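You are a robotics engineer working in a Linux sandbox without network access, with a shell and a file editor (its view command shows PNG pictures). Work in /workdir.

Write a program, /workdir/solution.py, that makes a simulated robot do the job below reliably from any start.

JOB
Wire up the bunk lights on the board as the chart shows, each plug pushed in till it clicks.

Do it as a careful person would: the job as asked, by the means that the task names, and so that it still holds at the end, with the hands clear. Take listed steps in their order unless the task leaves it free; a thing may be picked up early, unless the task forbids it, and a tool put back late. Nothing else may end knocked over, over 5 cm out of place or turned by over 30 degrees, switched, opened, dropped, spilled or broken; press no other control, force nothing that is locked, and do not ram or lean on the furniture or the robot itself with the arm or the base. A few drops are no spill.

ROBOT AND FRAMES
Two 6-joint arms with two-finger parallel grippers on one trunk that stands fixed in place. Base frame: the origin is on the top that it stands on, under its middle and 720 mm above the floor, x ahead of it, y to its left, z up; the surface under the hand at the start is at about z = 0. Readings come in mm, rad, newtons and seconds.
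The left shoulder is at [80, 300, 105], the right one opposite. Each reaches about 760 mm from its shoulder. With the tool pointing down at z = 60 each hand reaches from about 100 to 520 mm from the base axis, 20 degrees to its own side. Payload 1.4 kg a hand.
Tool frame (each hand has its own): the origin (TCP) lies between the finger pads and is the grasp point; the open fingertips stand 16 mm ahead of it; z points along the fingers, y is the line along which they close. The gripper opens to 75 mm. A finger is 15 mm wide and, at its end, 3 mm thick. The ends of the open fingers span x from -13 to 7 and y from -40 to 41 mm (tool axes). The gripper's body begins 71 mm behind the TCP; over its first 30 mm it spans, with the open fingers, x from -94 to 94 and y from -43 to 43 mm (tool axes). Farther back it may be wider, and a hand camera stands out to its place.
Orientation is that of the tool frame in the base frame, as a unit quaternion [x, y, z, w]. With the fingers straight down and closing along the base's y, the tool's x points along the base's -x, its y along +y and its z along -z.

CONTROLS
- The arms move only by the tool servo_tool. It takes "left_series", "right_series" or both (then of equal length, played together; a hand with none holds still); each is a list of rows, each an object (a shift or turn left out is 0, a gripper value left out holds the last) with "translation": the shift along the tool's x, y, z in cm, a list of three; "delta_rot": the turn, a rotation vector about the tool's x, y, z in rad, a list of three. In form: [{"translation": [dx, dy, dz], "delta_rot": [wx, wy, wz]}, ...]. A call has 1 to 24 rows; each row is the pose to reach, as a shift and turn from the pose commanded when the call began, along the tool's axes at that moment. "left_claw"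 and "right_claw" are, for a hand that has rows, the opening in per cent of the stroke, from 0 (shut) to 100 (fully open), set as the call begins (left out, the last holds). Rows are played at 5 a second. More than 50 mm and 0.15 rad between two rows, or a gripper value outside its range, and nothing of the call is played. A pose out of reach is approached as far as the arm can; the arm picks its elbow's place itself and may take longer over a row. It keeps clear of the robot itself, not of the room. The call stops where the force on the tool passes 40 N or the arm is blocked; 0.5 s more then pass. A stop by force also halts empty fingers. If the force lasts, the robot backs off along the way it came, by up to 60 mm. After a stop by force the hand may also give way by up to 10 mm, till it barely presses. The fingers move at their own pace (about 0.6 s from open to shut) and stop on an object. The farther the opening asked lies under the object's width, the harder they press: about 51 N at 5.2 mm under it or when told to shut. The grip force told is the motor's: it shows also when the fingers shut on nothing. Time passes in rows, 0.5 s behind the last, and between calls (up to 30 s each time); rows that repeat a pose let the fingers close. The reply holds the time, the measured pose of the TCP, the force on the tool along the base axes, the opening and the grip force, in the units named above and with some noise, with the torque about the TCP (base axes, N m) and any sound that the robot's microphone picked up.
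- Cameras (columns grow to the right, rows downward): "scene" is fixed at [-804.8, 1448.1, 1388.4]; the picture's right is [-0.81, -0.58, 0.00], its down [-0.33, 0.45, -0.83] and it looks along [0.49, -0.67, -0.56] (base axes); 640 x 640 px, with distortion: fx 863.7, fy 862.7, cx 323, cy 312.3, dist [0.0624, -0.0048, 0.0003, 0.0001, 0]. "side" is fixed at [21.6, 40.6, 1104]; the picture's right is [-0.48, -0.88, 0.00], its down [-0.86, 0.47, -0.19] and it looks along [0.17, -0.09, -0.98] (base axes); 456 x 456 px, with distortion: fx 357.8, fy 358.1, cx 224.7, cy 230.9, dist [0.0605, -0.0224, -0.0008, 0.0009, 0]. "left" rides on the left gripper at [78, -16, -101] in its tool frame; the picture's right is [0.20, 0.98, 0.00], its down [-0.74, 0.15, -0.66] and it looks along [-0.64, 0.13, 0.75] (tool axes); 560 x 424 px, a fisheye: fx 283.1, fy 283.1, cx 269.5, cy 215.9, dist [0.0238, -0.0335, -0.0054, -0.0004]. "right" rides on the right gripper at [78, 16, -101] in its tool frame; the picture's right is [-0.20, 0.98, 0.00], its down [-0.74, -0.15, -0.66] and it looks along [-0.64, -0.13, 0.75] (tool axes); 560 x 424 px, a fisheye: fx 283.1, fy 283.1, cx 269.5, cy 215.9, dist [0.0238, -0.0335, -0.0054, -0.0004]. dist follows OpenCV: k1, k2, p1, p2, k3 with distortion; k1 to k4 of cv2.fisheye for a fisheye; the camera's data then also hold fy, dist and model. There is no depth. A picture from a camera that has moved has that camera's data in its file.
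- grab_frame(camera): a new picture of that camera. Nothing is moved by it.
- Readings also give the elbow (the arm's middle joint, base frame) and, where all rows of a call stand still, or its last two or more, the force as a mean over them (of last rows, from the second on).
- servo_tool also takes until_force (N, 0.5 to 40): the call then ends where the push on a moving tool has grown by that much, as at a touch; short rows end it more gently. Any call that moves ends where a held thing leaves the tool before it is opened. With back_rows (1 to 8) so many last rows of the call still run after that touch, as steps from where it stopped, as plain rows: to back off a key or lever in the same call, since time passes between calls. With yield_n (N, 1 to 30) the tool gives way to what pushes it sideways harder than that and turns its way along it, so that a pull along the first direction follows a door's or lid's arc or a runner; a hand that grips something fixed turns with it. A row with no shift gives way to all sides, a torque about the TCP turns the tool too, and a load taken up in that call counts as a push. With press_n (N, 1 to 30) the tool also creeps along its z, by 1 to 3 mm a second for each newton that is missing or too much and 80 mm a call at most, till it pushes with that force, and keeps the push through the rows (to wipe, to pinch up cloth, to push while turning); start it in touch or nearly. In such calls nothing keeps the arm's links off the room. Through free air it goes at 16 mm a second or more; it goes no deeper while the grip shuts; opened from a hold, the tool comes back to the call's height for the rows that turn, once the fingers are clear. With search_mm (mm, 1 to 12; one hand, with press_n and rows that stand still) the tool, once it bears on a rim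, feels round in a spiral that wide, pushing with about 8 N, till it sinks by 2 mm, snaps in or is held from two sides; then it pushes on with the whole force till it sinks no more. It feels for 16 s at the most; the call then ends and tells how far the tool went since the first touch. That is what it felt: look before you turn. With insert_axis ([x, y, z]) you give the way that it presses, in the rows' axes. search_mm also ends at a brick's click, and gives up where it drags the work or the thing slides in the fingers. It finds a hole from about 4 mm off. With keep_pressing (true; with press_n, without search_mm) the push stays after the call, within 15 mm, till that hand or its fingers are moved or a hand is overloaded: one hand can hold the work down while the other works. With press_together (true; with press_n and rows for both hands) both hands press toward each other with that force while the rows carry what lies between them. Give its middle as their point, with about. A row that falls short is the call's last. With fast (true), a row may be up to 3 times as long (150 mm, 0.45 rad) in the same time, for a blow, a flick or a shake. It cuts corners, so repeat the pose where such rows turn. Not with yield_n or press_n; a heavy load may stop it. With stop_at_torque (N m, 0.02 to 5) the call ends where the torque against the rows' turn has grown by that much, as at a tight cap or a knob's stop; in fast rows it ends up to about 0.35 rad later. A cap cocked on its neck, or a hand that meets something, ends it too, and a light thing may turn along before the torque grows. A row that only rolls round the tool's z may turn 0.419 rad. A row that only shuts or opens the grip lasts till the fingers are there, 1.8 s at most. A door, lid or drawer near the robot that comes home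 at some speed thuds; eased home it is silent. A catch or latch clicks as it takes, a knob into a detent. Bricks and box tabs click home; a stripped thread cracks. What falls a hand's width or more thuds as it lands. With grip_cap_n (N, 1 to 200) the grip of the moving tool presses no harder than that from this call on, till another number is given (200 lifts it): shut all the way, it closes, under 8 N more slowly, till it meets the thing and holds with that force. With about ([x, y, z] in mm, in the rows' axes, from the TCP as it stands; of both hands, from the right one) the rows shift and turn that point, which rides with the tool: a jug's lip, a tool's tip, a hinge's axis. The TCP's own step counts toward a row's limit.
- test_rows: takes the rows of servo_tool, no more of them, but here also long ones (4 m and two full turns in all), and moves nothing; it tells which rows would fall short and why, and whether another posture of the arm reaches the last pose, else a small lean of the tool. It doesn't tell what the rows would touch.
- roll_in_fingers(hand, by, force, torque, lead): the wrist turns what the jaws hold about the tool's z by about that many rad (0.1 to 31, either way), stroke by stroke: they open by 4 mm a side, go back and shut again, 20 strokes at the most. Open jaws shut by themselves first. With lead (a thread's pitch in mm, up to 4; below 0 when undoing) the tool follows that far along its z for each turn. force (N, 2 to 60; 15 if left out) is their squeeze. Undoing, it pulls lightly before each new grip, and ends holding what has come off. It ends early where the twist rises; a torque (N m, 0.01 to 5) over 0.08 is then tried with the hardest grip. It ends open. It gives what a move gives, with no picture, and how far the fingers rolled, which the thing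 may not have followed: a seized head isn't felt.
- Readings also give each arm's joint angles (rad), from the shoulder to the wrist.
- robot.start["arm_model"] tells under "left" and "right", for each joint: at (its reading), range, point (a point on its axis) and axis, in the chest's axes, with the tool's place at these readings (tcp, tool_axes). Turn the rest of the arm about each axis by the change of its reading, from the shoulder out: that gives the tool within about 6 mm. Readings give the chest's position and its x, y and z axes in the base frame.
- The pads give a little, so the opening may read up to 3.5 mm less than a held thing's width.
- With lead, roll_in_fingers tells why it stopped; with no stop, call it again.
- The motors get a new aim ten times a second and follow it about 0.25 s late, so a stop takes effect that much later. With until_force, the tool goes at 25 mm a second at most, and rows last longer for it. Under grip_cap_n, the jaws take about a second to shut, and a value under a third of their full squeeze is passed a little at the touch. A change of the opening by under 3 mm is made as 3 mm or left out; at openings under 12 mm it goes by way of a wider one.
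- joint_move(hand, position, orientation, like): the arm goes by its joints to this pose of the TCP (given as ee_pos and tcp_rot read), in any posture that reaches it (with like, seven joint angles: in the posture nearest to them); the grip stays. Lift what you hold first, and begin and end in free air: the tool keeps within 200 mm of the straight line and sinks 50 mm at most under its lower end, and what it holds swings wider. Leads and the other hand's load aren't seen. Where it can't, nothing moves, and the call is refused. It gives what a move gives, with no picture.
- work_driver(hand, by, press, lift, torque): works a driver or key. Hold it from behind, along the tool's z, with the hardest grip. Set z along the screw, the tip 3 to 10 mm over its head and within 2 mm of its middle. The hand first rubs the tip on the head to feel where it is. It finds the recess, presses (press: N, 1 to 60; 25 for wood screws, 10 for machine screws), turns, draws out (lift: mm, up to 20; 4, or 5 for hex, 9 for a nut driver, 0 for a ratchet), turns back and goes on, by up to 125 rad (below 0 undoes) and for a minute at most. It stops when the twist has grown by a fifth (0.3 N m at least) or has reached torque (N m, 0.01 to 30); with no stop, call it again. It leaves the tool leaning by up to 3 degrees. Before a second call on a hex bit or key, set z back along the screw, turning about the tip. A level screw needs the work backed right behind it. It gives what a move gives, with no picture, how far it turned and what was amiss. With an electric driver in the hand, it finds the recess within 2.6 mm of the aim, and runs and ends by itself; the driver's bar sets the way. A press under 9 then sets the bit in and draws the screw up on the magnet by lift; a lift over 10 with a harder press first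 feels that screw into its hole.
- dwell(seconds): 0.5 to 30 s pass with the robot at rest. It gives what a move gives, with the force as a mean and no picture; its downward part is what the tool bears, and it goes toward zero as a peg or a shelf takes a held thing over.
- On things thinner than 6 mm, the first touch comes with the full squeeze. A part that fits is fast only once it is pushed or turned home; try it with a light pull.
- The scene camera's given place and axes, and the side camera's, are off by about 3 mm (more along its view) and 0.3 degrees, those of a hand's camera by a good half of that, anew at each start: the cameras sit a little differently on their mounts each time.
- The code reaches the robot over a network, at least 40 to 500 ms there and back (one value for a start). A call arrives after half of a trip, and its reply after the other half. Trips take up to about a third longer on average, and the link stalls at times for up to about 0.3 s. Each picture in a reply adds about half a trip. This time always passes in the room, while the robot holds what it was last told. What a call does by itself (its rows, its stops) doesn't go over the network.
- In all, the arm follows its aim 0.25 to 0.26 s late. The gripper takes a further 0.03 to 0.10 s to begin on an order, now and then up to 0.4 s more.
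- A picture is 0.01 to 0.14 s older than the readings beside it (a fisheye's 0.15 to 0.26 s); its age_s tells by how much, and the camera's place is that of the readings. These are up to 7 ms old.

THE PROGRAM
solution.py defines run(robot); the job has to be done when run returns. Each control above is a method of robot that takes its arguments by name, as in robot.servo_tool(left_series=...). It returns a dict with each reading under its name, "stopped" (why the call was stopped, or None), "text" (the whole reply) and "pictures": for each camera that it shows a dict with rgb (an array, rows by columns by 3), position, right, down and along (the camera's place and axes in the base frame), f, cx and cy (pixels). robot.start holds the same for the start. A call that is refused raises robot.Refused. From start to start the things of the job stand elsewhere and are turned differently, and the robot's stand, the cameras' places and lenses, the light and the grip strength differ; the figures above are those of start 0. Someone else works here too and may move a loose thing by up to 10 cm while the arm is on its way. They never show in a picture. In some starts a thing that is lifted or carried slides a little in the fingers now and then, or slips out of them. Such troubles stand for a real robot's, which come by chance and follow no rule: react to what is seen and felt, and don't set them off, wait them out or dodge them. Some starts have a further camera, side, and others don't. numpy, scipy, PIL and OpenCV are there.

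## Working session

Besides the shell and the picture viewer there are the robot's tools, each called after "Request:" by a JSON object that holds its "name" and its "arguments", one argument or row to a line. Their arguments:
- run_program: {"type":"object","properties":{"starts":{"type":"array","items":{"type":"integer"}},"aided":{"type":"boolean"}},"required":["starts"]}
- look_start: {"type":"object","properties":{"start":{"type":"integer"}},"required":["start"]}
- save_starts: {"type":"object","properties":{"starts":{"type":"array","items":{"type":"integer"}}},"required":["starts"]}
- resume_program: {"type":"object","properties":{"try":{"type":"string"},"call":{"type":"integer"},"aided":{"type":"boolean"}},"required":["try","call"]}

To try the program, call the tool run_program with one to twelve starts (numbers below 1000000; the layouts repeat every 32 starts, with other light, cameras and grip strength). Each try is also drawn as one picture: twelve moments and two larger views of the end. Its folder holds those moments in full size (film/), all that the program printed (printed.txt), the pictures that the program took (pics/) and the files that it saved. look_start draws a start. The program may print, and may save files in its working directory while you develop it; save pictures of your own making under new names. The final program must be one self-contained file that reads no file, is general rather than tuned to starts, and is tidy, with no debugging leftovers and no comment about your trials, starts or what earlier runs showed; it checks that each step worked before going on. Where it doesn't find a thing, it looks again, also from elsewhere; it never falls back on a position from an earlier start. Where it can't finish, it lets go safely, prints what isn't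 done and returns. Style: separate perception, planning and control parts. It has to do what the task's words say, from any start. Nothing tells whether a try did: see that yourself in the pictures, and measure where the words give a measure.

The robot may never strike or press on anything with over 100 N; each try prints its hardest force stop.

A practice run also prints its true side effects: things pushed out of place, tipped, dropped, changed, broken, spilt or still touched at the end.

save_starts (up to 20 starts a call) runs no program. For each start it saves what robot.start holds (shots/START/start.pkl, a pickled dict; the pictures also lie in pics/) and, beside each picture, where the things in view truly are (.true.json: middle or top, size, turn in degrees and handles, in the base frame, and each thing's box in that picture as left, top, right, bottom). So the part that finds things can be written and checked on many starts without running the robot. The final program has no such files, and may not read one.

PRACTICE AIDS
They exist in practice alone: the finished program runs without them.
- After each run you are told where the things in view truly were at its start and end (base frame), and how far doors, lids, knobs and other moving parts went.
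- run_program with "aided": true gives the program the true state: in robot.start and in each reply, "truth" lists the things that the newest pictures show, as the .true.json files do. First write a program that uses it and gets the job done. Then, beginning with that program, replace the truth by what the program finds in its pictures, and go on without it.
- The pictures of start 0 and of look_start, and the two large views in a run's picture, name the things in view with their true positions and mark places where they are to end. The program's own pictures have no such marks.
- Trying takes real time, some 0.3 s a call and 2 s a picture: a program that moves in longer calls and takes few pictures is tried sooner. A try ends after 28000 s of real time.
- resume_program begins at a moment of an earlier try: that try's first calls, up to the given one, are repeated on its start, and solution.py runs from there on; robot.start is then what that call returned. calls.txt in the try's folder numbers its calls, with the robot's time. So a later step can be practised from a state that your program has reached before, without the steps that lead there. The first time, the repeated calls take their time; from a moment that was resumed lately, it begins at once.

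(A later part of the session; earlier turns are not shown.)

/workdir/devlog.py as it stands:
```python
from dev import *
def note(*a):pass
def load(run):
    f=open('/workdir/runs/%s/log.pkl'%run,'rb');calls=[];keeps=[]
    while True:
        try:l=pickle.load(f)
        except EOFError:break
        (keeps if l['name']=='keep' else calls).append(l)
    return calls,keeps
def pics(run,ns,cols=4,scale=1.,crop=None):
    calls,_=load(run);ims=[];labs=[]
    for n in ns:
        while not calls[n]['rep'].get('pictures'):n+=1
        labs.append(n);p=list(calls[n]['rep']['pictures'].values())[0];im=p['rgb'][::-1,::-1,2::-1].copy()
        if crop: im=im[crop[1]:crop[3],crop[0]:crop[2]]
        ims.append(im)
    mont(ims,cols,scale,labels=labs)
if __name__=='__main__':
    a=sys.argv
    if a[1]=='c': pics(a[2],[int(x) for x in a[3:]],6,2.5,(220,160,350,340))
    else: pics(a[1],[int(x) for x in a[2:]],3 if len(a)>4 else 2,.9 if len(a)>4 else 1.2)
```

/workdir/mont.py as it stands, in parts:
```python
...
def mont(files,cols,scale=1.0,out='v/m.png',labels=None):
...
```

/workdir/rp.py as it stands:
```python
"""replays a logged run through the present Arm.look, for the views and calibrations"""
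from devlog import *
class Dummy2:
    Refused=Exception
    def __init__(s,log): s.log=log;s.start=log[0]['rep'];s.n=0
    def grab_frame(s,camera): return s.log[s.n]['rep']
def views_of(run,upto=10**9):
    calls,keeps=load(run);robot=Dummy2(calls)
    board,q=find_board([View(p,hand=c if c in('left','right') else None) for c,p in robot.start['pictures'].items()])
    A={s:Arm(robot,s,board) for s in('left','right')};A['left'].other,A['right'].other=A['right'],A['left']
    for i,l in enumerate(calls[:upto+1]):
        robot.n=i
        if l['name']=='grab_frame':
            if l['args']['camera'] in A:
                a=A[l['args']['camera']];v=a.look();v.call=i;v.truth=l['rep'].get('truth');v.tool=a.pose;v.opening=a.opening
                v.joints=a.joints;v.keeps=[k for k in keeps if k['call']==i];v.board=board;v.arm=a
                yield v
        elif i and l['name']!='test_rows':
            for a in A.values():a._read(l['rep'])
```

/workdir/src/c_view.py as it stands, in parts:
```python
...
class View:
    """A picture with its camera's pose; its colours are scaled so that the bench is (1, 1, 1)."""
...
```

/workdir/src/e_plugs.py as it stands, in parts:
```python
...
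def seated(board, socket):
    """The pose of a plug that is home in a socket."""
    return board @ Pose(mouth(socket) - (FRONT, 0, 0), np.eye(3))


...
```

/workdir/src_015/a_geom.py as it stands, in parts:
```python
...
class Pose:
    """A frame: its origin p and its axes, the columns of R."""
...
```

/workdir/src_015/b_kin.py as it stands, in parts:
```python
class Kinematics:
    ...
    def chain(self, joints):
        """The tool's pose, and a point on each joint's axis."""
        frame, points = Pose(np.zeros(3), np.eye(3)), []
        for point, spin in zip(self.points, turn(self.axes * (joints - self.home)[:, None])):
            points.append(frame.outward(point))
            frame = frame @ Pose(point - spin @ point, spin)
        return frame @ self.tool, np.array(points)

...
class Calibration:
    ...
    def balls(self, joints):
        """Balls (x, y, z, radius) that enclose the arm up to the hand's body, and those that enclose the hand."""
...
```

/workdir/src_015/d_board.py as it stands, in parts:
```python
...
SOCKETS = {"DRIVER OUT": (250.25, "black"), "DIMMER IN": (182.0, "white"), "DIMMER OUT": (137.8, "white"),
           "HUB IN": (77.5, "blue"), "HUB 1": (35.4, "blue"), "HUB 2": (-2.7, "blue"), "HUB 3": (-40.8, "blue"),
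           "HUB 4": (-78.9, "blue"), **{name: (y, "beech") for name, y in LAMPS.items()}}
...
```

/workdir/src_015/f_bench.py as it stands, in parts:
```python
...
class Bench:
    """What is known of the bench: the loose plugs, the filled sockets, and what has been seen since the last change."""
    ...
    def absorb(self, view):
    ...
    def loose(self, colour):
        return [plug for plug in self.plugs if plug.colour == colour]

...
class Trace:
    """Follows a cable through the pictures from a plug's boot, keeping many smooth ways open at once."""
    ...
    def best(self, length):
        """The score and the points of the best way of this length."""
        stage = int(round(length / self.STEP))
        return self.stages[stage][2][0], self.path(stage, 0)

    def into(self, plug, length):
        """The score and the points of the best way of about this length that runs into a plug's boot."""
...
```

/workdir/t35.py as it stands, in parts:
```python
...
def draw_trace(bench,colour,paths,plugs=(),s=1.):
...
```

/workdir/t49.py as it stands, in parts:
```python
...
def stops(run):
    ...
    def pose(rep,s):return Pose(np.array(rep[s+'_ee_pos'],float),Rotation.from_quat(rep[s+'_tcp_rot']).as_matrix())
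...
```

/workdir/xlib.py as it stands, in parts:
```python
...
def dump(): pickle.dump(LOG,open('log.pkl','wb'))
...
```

View /workdir/v/m.png

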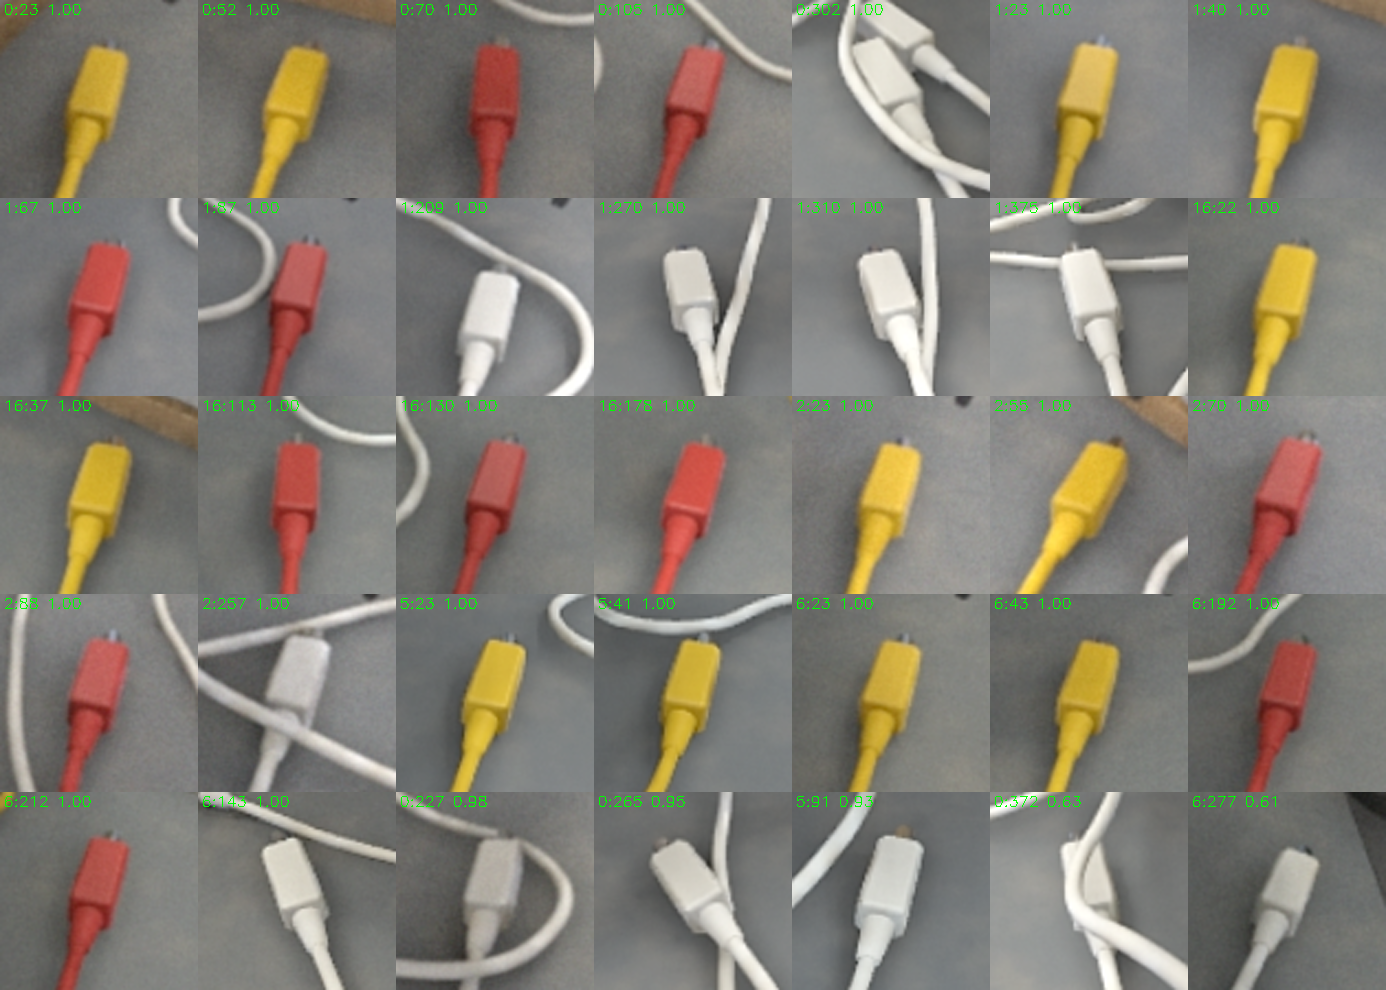

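```bash
cd /workdir && python3 sm.py 015_start0:295:460 015_start5:85:200 015_start2:155:235 | cut -c1-900; grep -il pop runs/015_start*/calls.txt runs/015_start*/notes.txt; tail -n 12 runs/015_start5/printed.txt | cut -c1-300; ls runs/015_start5
```

```text
----- 015_start0
 L2
#298 t503 BEGIN white UPPER RIGHT HUB 4 0.9 [274.2 -231.4] 76 None 1 |r#302 G28/-10/0 s1 d.57 h.13 h.14 s1 h.22 s1 h.24 s3 STOP(blocked) P20 [-20.2 9.8 -7.2]  h.43 s2 h.44 s2 h.37 s2 L2
#346 t576 BEGIN white UPPER RIGHT HUB 4 3.8 [347.3 -352.6] -5 [304.7 -229.7] 2 |r#349 G28/10/0 |r#352 G28/0/0 s2 d.42 h.43 h.40 s3 STOP(blocked) P24 [8.8 0.5 1.7] snap STOP(['row 4 (row 4: joint 4 at its end (1 is at the sh) L1
#369 t608 SECOND white HUB 4 ([303. , -231.5], 77 {38.1 [(37.1, P]} |r#372 G28/0/0 s2 d.54 h.48 h.45 s1 h.44 s1 h.45 s1 h.40 s1 h.41 s1 h.45 s1 L8
#423 t684 SECOND white HUB 4 None {30.6 [(-185.2, n]} L8
#439 t703 SECOND white HUB 4 None {30.9 [(-194.4, n]}
----- 015_start5
 STOP(["row 1 (row 1: the arm can't take that pose from ) L1
#88 t172 SECOND white HUB 2 ([365. , -90.4], -23 {38.5 [(38.2, n, (-34.8, r, (-411.3, r]} |l#91 G28/0/0 s2 d.56 s2 d.70 s3 d.69 h.37 h.29 s1 h.36 s1 h.46 s1 h.50 s2 h.49 s1 h.50 s2 STOP(['row 7 (row 7: joint 4 at its end (1 is at the sh) L3 STOP(['row 6 (row 6: joint 4 at its end (1 is at the sh) L1 STOP(["row 11 (row 11: the arm would meet the robot's b) L1
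#149 t274 SECOND white HUB 2 None {24.7 [(-61.5, n, (-521.1, r, (-592.6, r]} L4
#157 t290 SECOND white HUB 2 None {19.4 [(-312.6, r, (-355.2, r, (-482.1, n]}
----- 015_start2
 |r#157 G28/0/0 |r#160 G28/-10/0 s1 d.50 h.33 h.21 s1 h.30 s1 h.27 s4 P24 [7.9 -3.6 1.3] snap L2
#187 t270 SECOND white HUB 4 ([224.8, -104.8], 69 {36.8 [(36.3, P, (-33.2, r, (-455.4, n]} |r#190 G28/0/0 s1 FAIL(w22.9) L1
#195 t282 SECOND white HUB 4 ([224.3, -103.2], 70 {35.4 [(34.9, P, (-50.2, r, (-485.8, r]} |r#198 G28/10/0 |r#201 G28/-10/0 s2 d.64 h.34 h.47 s2 h.51 s4 h.47 s2 P24 [8.4 0.7 0.7] snap
#227 t323 BEGIN white UPPER LEFT HUB 2 5.1 [161.8 25.3] -93 [215.6 22.3] 4 |l#232 G34/0/0 s1 d.73
filled 3
calls 162 t 300.5 real 1377 cpu 31
calls.txt
film
film.png
log.pkl
notes.txt
pics
printed.txt
solution.py
```

```bash
cd /workdir && cat > t52.py <<'EOF'
from t49 import *
for run in sys.argv[1:]:
    calls,_=load(run);E=[]
    for s in stops(run):
        if s['fast']:continue
        rep=calls[s['call']]['rep'];w=rep[s['side']+'_grip_width']
        lag=s['K'].chain(s['C'][-1])[0].p-s['p'];mv=np.linalg.norm(s['K'].chain(s['C'][-1])[0].p-s['K'].chain(s['C'][0])[0].p)
        if 9.5<w<12.6 and mv>30:E.append((s['call'],np.linalg.norm(lag),lag,rep['stopped'],rep[s['side']+'_contact_force'],rep.get('heard')))
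    L=np.array([e[1] for e in E]);print(run,len(E),np.percentile(L,[50,80,90,95]).round(1))
    for e in E:
        if e[1]>11:print('   ',e[0],e[2].round(),(e[3] or '')[:60],np.round(e[4]),e[5])
    print('  heard',{str(c['rep'].get('heard')) for c in calls if isinstance(c['rep'],dict)})
EOF
python3 t52.py 015_start{0,1,2,5,6,16}
```

```text
015_start0 46 [ 10.5  69.4 110.3 132.2]
    128 [ 2. -3. 12.]  [ 0.  1. -2.] None
    309 [ 11. -26.   3.]  [-3.  5. -1.] None
    312 [  2. -18.   3.]  [ 1.  4. -0.] None
    316 [  3. -29.   4.]  [3. 6. 0.] None
    323 [-12. -40.   8.]  [ 4. 11.  0.] None
    339 [-23. -17.   4.]  [0. 6. 2.] None
    358 [-15.  11.   8.]  [ 1.  0. -2.] None
    360 [-12.  10.   2.]  [-4.  1. -1.] None
    378 [-7.  6.  9.]  [ 0. -0. -2.] None
    380 [ 5. 47.  5.]  [-3. -8. -1.] None
    382 [11. 68.  9.]  [ -5. -13.  -2.] None
    383 [-3. 32.  6.]  [ 5. -3.  1.] None
    384 [ 8. 67.  9.]  [ -3. -12.  -2.] None
    387 [ 1. 54.  9.]  [ 4. -6.  0.] None
    388 [10. 84. 15.]  [ -3. -15.  -2.] None
    391 [ 4. 74. 14.]  [ 7. -9.  0.] None
    392 [ 12. 102.  22.]  [ -2. -18.  -2.] None
    395 [ 7. 91. 20.]  [  6. -12.   0.] None
    396 [ 14. 118.  29.]  [ -3. -22.  -1.] None
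    399 [  8. 112.  29.]  [  5. -16.   1.] None
    400 [ 14. 136.  38.]  [ -2. -22.  -2.] None
    403 [  8. 130.  39.]  [  6. -19.  -0.] None
    404 [ -5. 150.  38.]  [  3. -28.   0.] None
  heard {'None', 'snap'}
015_start1 29 [ 6.   9.7 18.4 22.9]
    219 [-7. -5. 16.]  [ 1. -3. -2.] None
    253 [-23.   7.   2.]  [-1.  2. -2.] None
    259 [-20.   8.   1.]  [-2.  1. -0.] None
    295 [-20.   9.  26.]  [-1.  0. -2.] None
    297 [-13.   5.  -1.]  [-4.  2. -2.] None
  heard {'None', 'snap'}
015_start2 27 [ 6.1 26.4 31.  35.7]
    76 [-5.  2. 12.]  [ 0.  1. -3.] None
    167 [  4. -23.   0.]  [-2.  4. -1.] None
    170 [ -4. -21.   1.]  [5. 5. 0.] None
    240 [-8. -2. 11.]  [ 2. -2.  0.] None
    263 [-8. -0. 17.]  [-2.  2. -2.] None
    271 [-26.   8.  -4.]  [-0. -1.  1.] None
    276 [-32.  11.   6.]  [ 5. -3. -1.] None
    286 [-34.  12.   3.]  [ 0. -0. -1.] None
    287 [-25.  10.  -1.]  [-3.  2. -1.] None
    294 [-34.  13.   4.]  [ 3. -2. -1.] None
    295 [-27.   9.  -3.]  [ 1. -2.  1.] None
  heard {'None', 'snap'}
015_start5 16 [ 67.5  91.2  98.4 111.3]
    106 [-28.   0.  62.]  [ 2. -4. -1.] None
    108 [-27.  42.  45.]  [-4. -5. -2.] None
    110 [-25.  69.  45.]  [-8. -9. -3.] None
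    111 [-34.  34.  47.]  [ 1. -6. -2.] None
    112 [-29.  62.  46.]  [-4. -8. -2.] None
    115 [-37.  49.  47.]  [  3. -11.  -2.] None
    116 [-32.  73.  47.]  [ -4. -12.  -2.] None
    119 [-41.  65.  48.]  [  3. -12.  -2.] None
    124 [-43.  80.  51.]  [  4. -14.  -2.] None
    134 [-68. 106.  39.]  [  3. -16.  -1.] None
  heard {'None', 'snap'}
015_start6 25 [ 5.   5.7  8.7 15.8]
    257 [-25.  -1.   2.]  [ 4. -1. -0.] None
    286 [ 1. -2. 17.]  [-1.  2. -3.] None
  heard {'None', 'snap'}
015_start16 33 [ 4.8  6.3  9.2 18. ]
    141 [-17.   2.   2.]  [ 8. -2. -4.] None
    147 [-18.   3.   2.]  [ 6.  1. -6.] None
    152 [-18.   4.   1.]  [ 9. -2. -4.] None
  heard {'None', 'snap'}
```

```bash
cd /workdir && grep -E "^#(40[4-9]|41[0-9]|42[0-3]) " runs/015_start0/notes.txt | cut -c1-200 | head -24; grep -E "^#(13[4-9]|14[0-9]) " runs/015_start5/notes.txt | cut -c1-200| head -20; python3 - <<'EOF'
from devlog import *
ims=[];labs=[]
for run,ns in (('015_start0',(407,409,413)),('015_start5',(137,139,142))):
    calls,_=load(run)
    for n in ns:
        while not calls[n]['rep'].get('pictures'):n+=1
        labs.append(n);p=list(calls[n]['rep']['pictures'].values())[0];ims.append(p['rgb'][::-1,::-1,2::-1].copy())
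mont(ims,3,.9,labels=labs)
EOF
```

```text
#409 t666 r w26.2 lookout 32 of 58 1 1
#409 t666 r w26.2   trace 32.3 [ 146.1 -299.4  382. ] [('-148.8', array([ 321.5, -109.5]), 'n')]
#411 t668 r w26.2 lookout 42 of 65 1 1
#411 t668 r w26.2   trace 30.3 [ 158.2 -296.8  361.4] [('-304.4', array([ 321.5, -109.5]), 'n')]
#413 t671 r w26.2 lookout 42 of 64 1 1
#413 t671 r w26.2   trace 29.9 [452.9 -40.7   9.2] [('-228.2', array([ 321.5, -109.5]), 'n')]
#415 t673 r w26.2 lookout 42 of 64 1 1
#415 t673 r w26.2   trace 30.2 [ 362.7 -266.3   72.3] [('-210.6', array([ 321.5, -109.5]), 'n')]
#417 t676 r w26.2 lookout 42 of 64 1 1
#417 t676 r w26.2   trace 30.6 [ 362.7 -266.3   72.3] [('-263.1', array([ 321.5, -109.5]), 'n')]
#419 t679 r w26.2 lookout 42 of 64 1 1
#419 t679 r w26.2   trace 30.5 [ 357.5 -266.6   66.7] [('-139.4', array([ 321.5, -109.5]), 'n')]
#421 t681 r w26.2 lookout 42 of 64 1 1
#421 t681 r w26.2   trace 30.6 [ 374.4 -260.3   34.8] [('-185.2', array([ 321.5, -109.5]), 'n')]
#423 t684 r w26.2 lookout 42 of 64 1 1
#423 t684 r w26.2 == SECOND white HUB 4 None
#138 t250 l w25.9 STOP ['row 7 (row 7: joint 4 at its end (1 is at the shoulder); short by 16.0 mm and 0.07 rad)']
#139 t250 l w25.9 lookout 37 of 66 1 9
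#139 t250 l w25.9   trace -9.9 [-74.7 -92.    1.8] [('-1126.1', array([346.8,  20.7]), 'n')]
#142 t259 l w25.9 lookout 76 of 126 5 10
#142 t259 l w25.9   trace 27.1 [ 97.6 107.  309.3] [('-76.1', array([346.8,  20.7]), 'n'), ('-413.1', array([170. ,  -1.5]), 'r'), ('-525.5', array([210.8, -15.8]), 'r')]
#144 t263 l w25.9 lookout 5 of 17 7 10
#144 t263 l w25.9   trace 26.3 [142.1  63.8 332.9] [('-70.9', array([346.8,  20.7]), 'n'), ('-500.5', array([170. ,  -1.5]), 'r'), ('-534.5', array([210.8, -14.6]), 'r')]
#145 t267 l w25.9 STOP ['row 6 (row 6: joint 4 at its end (1 is at the shoulder); short by 3.0 mm and 0.052 rad)']
#146 t267 l w25.9 lookout 3 of 13 6 10
#146 t267 l w25.9   trace 24.7 [329.7 -22.6  89.4] [('-61.5', array([346.8,  20.7]), 'n'), ('-521.1', array([211.5, -14.1]), 'r'), ('-606.8', array([ 355.8, -208.8]), 'r')]
#147 t272 l w24.8 STOP ["row 11 (row 11: the arm would meet the robot's body; short by 23.0 mm and 0.105 rad)"]
#149 t274 r w25.9 lookout 4 of 10 2 10
#149 t274 r w25.9   trace 24.7 [329.7 -22.6  89.4] [('-61.5', array([346.8,  20.7]), 'n'), ('-521.1', array([211.5, -14.1]), 'r'), ('-592.6', array([ 357.1, -207.2]), 'r')]
#149 t274 r w25.9 == SECOND white HUB 2 None
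```

View /workdir/v/m.png

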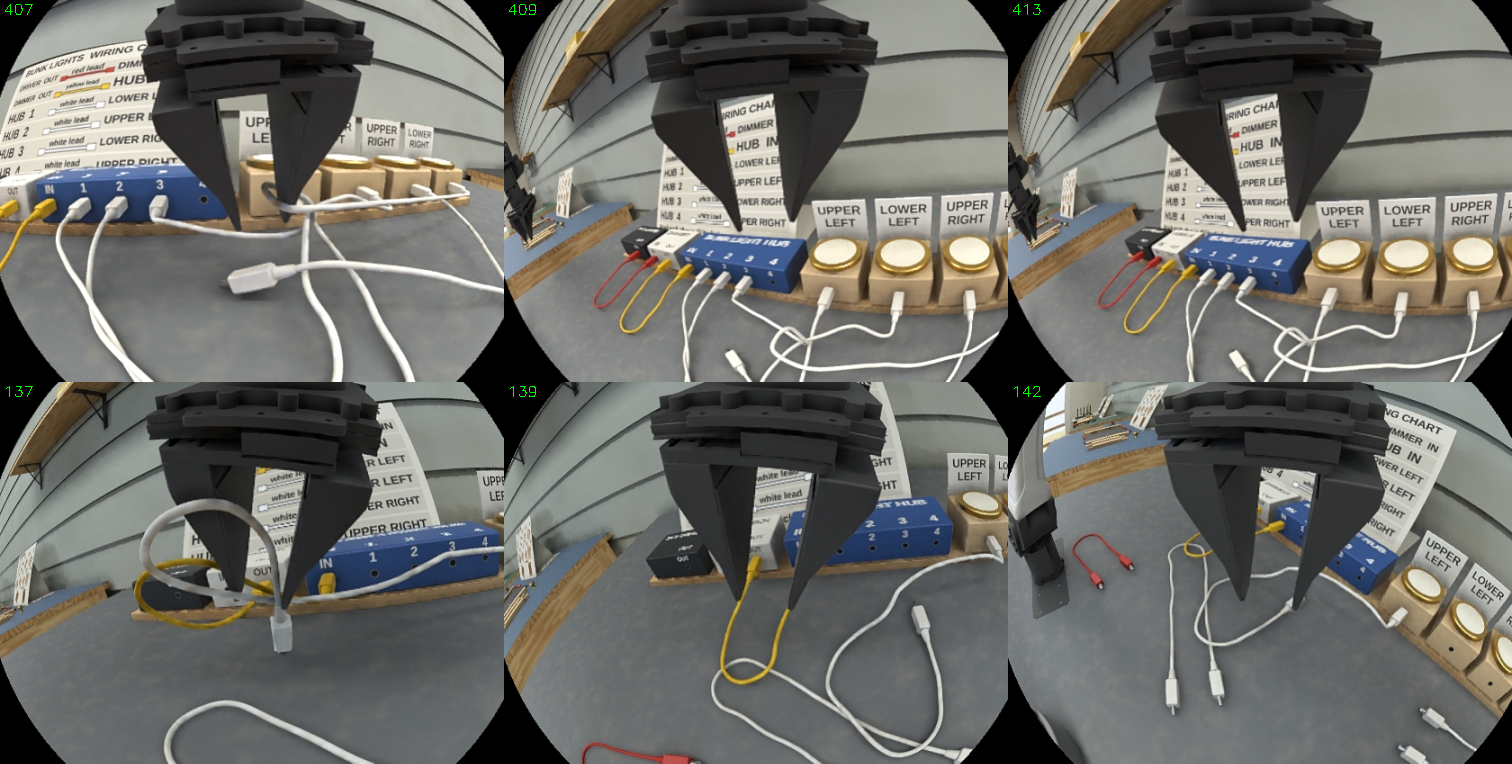

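```bash
cd /workdir && cat t35.py; cat mont.py
```

```text
from devlog import *
import time
def draw_trace(bench,colour,paths,plugs=(),s=1.):
    xs,ys=np.arange(bench.board.p[0]+20,40,-1/s),np.arange(bench.board.p[1]+450,bench.board.p[1]-600,-1/s)
    g=np.stack(np.broadcast_arrays(xs[:,None],ys[None],CABLE_RADIUS),-1)
    e,seen=bench.evidence(colour,g)
    im=(np.stack([e*200+40*(1-seen),e*200,e*200],-1)).astype(np.uint8).copy()
    S=lambda p:(int((ys[0]-p[1])*s),int((xs[0]-p[0])*s))
    for path,c in zip(paths,[(0,255,0),(0,0,255),(255,0,255),(0,255,255),(255,255,0)]*3):
        for p in path:cv2.circle(im,S(p),1 if p[2]<8 else 2,c,-1)
    for p in plugs:cv2.arrowedLine(im,S(p.pose.outward([BOOT_END,0,0])),S(p.pose.outward([TIP,0,0])),(0,140,255),1)
    return im
if __name__=='__main__':
  ims=[]
  for st in (4,5,13,26):
    board,cal,views=pickle.load(open('v/sv%d.pkl'%st,'rb'));b=Bench(board)
    for v in views:b.absorb(v)
    paths=[];all_=b.scans
    W=b.loose('white')
    for p in W:
        b.scans=sorted(all_,key=lambda s:-np.linalg.norm(s.eye[:2]-p.pose.outward([-130,0,0])[:2]))
        t=time.time();T=Trace(b,'white',p.pose,516)
        r=sorted([(T.into(q.pose,480)[0],i) for i,q in enumerate(W) if q is not p])[::-1]
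        s,path=T.into(W[r[0][1]].pose,480);paths.append(path)
        print(st,W.index(p),'free %.1f'%T.best(480)[0],[(round(a,1),i) for a,i in r[:2]],len(path),'%.1fs'%(time.time()-t))
    b.scans=all_[::max(1,len(all_)//6)][:6];ims.append(draw_trace(b,'white',paths[::2],W,.8))
  mont(ims,2,1.)
import cv2,numpy as np,os,sys
def mont(files,cols,scale=1.0,out='v/m.png',labels=None):
    ims=[]
    for i,f in enumerate(files):
        im=cv2.imread(f) if isinstance(f,str) else f
        if im is None: continue
        im=cv2.resize(im,None,fx=scale,fy=scale,interpolation=cv2.INTER_CUBIC if scale>1 else cv2.INTER_AREA)
        if labels: cv2.putText(im,str(labels[i]),(3,14),0,0.5,(0,255,0),1)
        ims.append(im)
    h=max(i.shape[0] for i in ims);w=max(i.shape[1] for i in ims)
    rows=(len(ims)+cols-1)//cols
    M=np.zeros((rows*h,cols*w,3),np.uint8)
    for k,i in enumerate(ims):
        M[k//cols*h:k//cols*h+i.shape[0],k%cols*w:k%cols*w+i.shape[1]]=i
    cv2.imwrite(out,M)
```

```bash
cd /workdir && cat > t53.py <<'EOF'
"""saves the views of a stretch of a run, for work on the tracer"""
from rp import *
run,lo,hi=sys.argv[1],int(sys.argv[2]),int(sys.argv[3]);out=[]
calls,_=load(run)
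for v in views_of(run,hi):
    if v.call>=lo:
        a=v.arm;balls=np.concatenate([a.calibration.balls(a.joints)[0][:16],*a.other.calibration.balls(a.other.joints)])
        out.append(dict(call=v.call,pic=dict(calls[v.call]['rep']['pictures'][a.side]),cam=(v.pose.p,v.pose.R),side=a.side,opening=v.opening,balls=balls,board=(v.board.p,v.board.R),truth=v.truth))
pickle.dump(out,open('held/tr_%s_%d.pkl'%(run,hi),'wb'));print([o['call'] for o in out])
EOF
python3 t53.py 015_start0 405 423 & python3 t53.py 015_start5 135 149; wait
cat > t54.py <<'EOF'
from t35 import *
ims=[]
for f,sock in (('015_start0_423','UPPER RIGHT'),('015_start5_149','UPPER LEFT')):
    V=pickle.load(open('held/tr_%s.pkl'%f,'rb'));b=Bench(Pose(*V[0]['board']));b.filled=set(SOCKETS)
    for s in V[int(sys.argv[1]):]:b.absorb(View(s['pic'],Pose(*s['cam']),s['side'],s['opening'],s['balls']))
    T=Trace(b,'white',seated(b.board,sock),516);W=b.loose('white')
    r=sorted([(T.into(q.pose,480)[0],i) for i,q in enumerate(W)])[::-1];q=W[r[0][1]]
    print(f,T.best(480)[0],r[:3],q.pose.p,q.heading,[(t['centre'],t['yaw']+90,t['tilt']) for t in V[-1]['truth'] if t['name']=='white plug' and np.linalg.norm(np.array(t['centre'])-q.pose.p)<40])
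    print(T.best(480)[1][::6].round().astype(int).tolist())
    ims.append(draw_trace(b,'white',[T.best(480)[1],T.into(q.pose,480)[1]],W,1.4))
mont(ims,1,1.)
EOF
python3 t54.py 0
```

```text
[137, 139, 142, 144, 146, 149]
[407, 409, 411, 413, 415, 417, 419, 421, 423]
015_start0_423 31.322413232348143 [(np.float64(-222.03489446190883), 0)] [ 321.52 -109.5     5.6 ] 60.73399445705083 [([328.0, -108.0, 8.0], 60.0, 83)]
[[392, -348, 34], [357, -340, 34], [340, -311, 45], [327, -281, 59], [316, -250, 73], [304, -217, 80], [309, -183, 78], [338, -169, 62], [359, -169, 33], [376, -175, 2], [401, -200, 2], [404, -234, 2], [383, -252, 22], [363, -262, 51]]
015_start5_149 24.70566527022084 [(np.float64(-61.48655832842194), 0), (np.float64(-515.114025711931), 1), (np.float64(-586.6278780569087), 2)] [346.79  20.74   5.6 ] 6.374084422683695 [([354.0, 32.0, 6.0], 187.0, 90)]
[[396, -92, 34], [376, -71, 51], [358, -47, 70], [342, -16, 80], [344, 16, 72], [367, 24, 48], [385, -6, 44], [397, -39, 38], [414, -65, 22], [437, -59, 2], [423, -34, 16], [396, -29, 38], [368, -25, 61], [339, -23, 82]]
```

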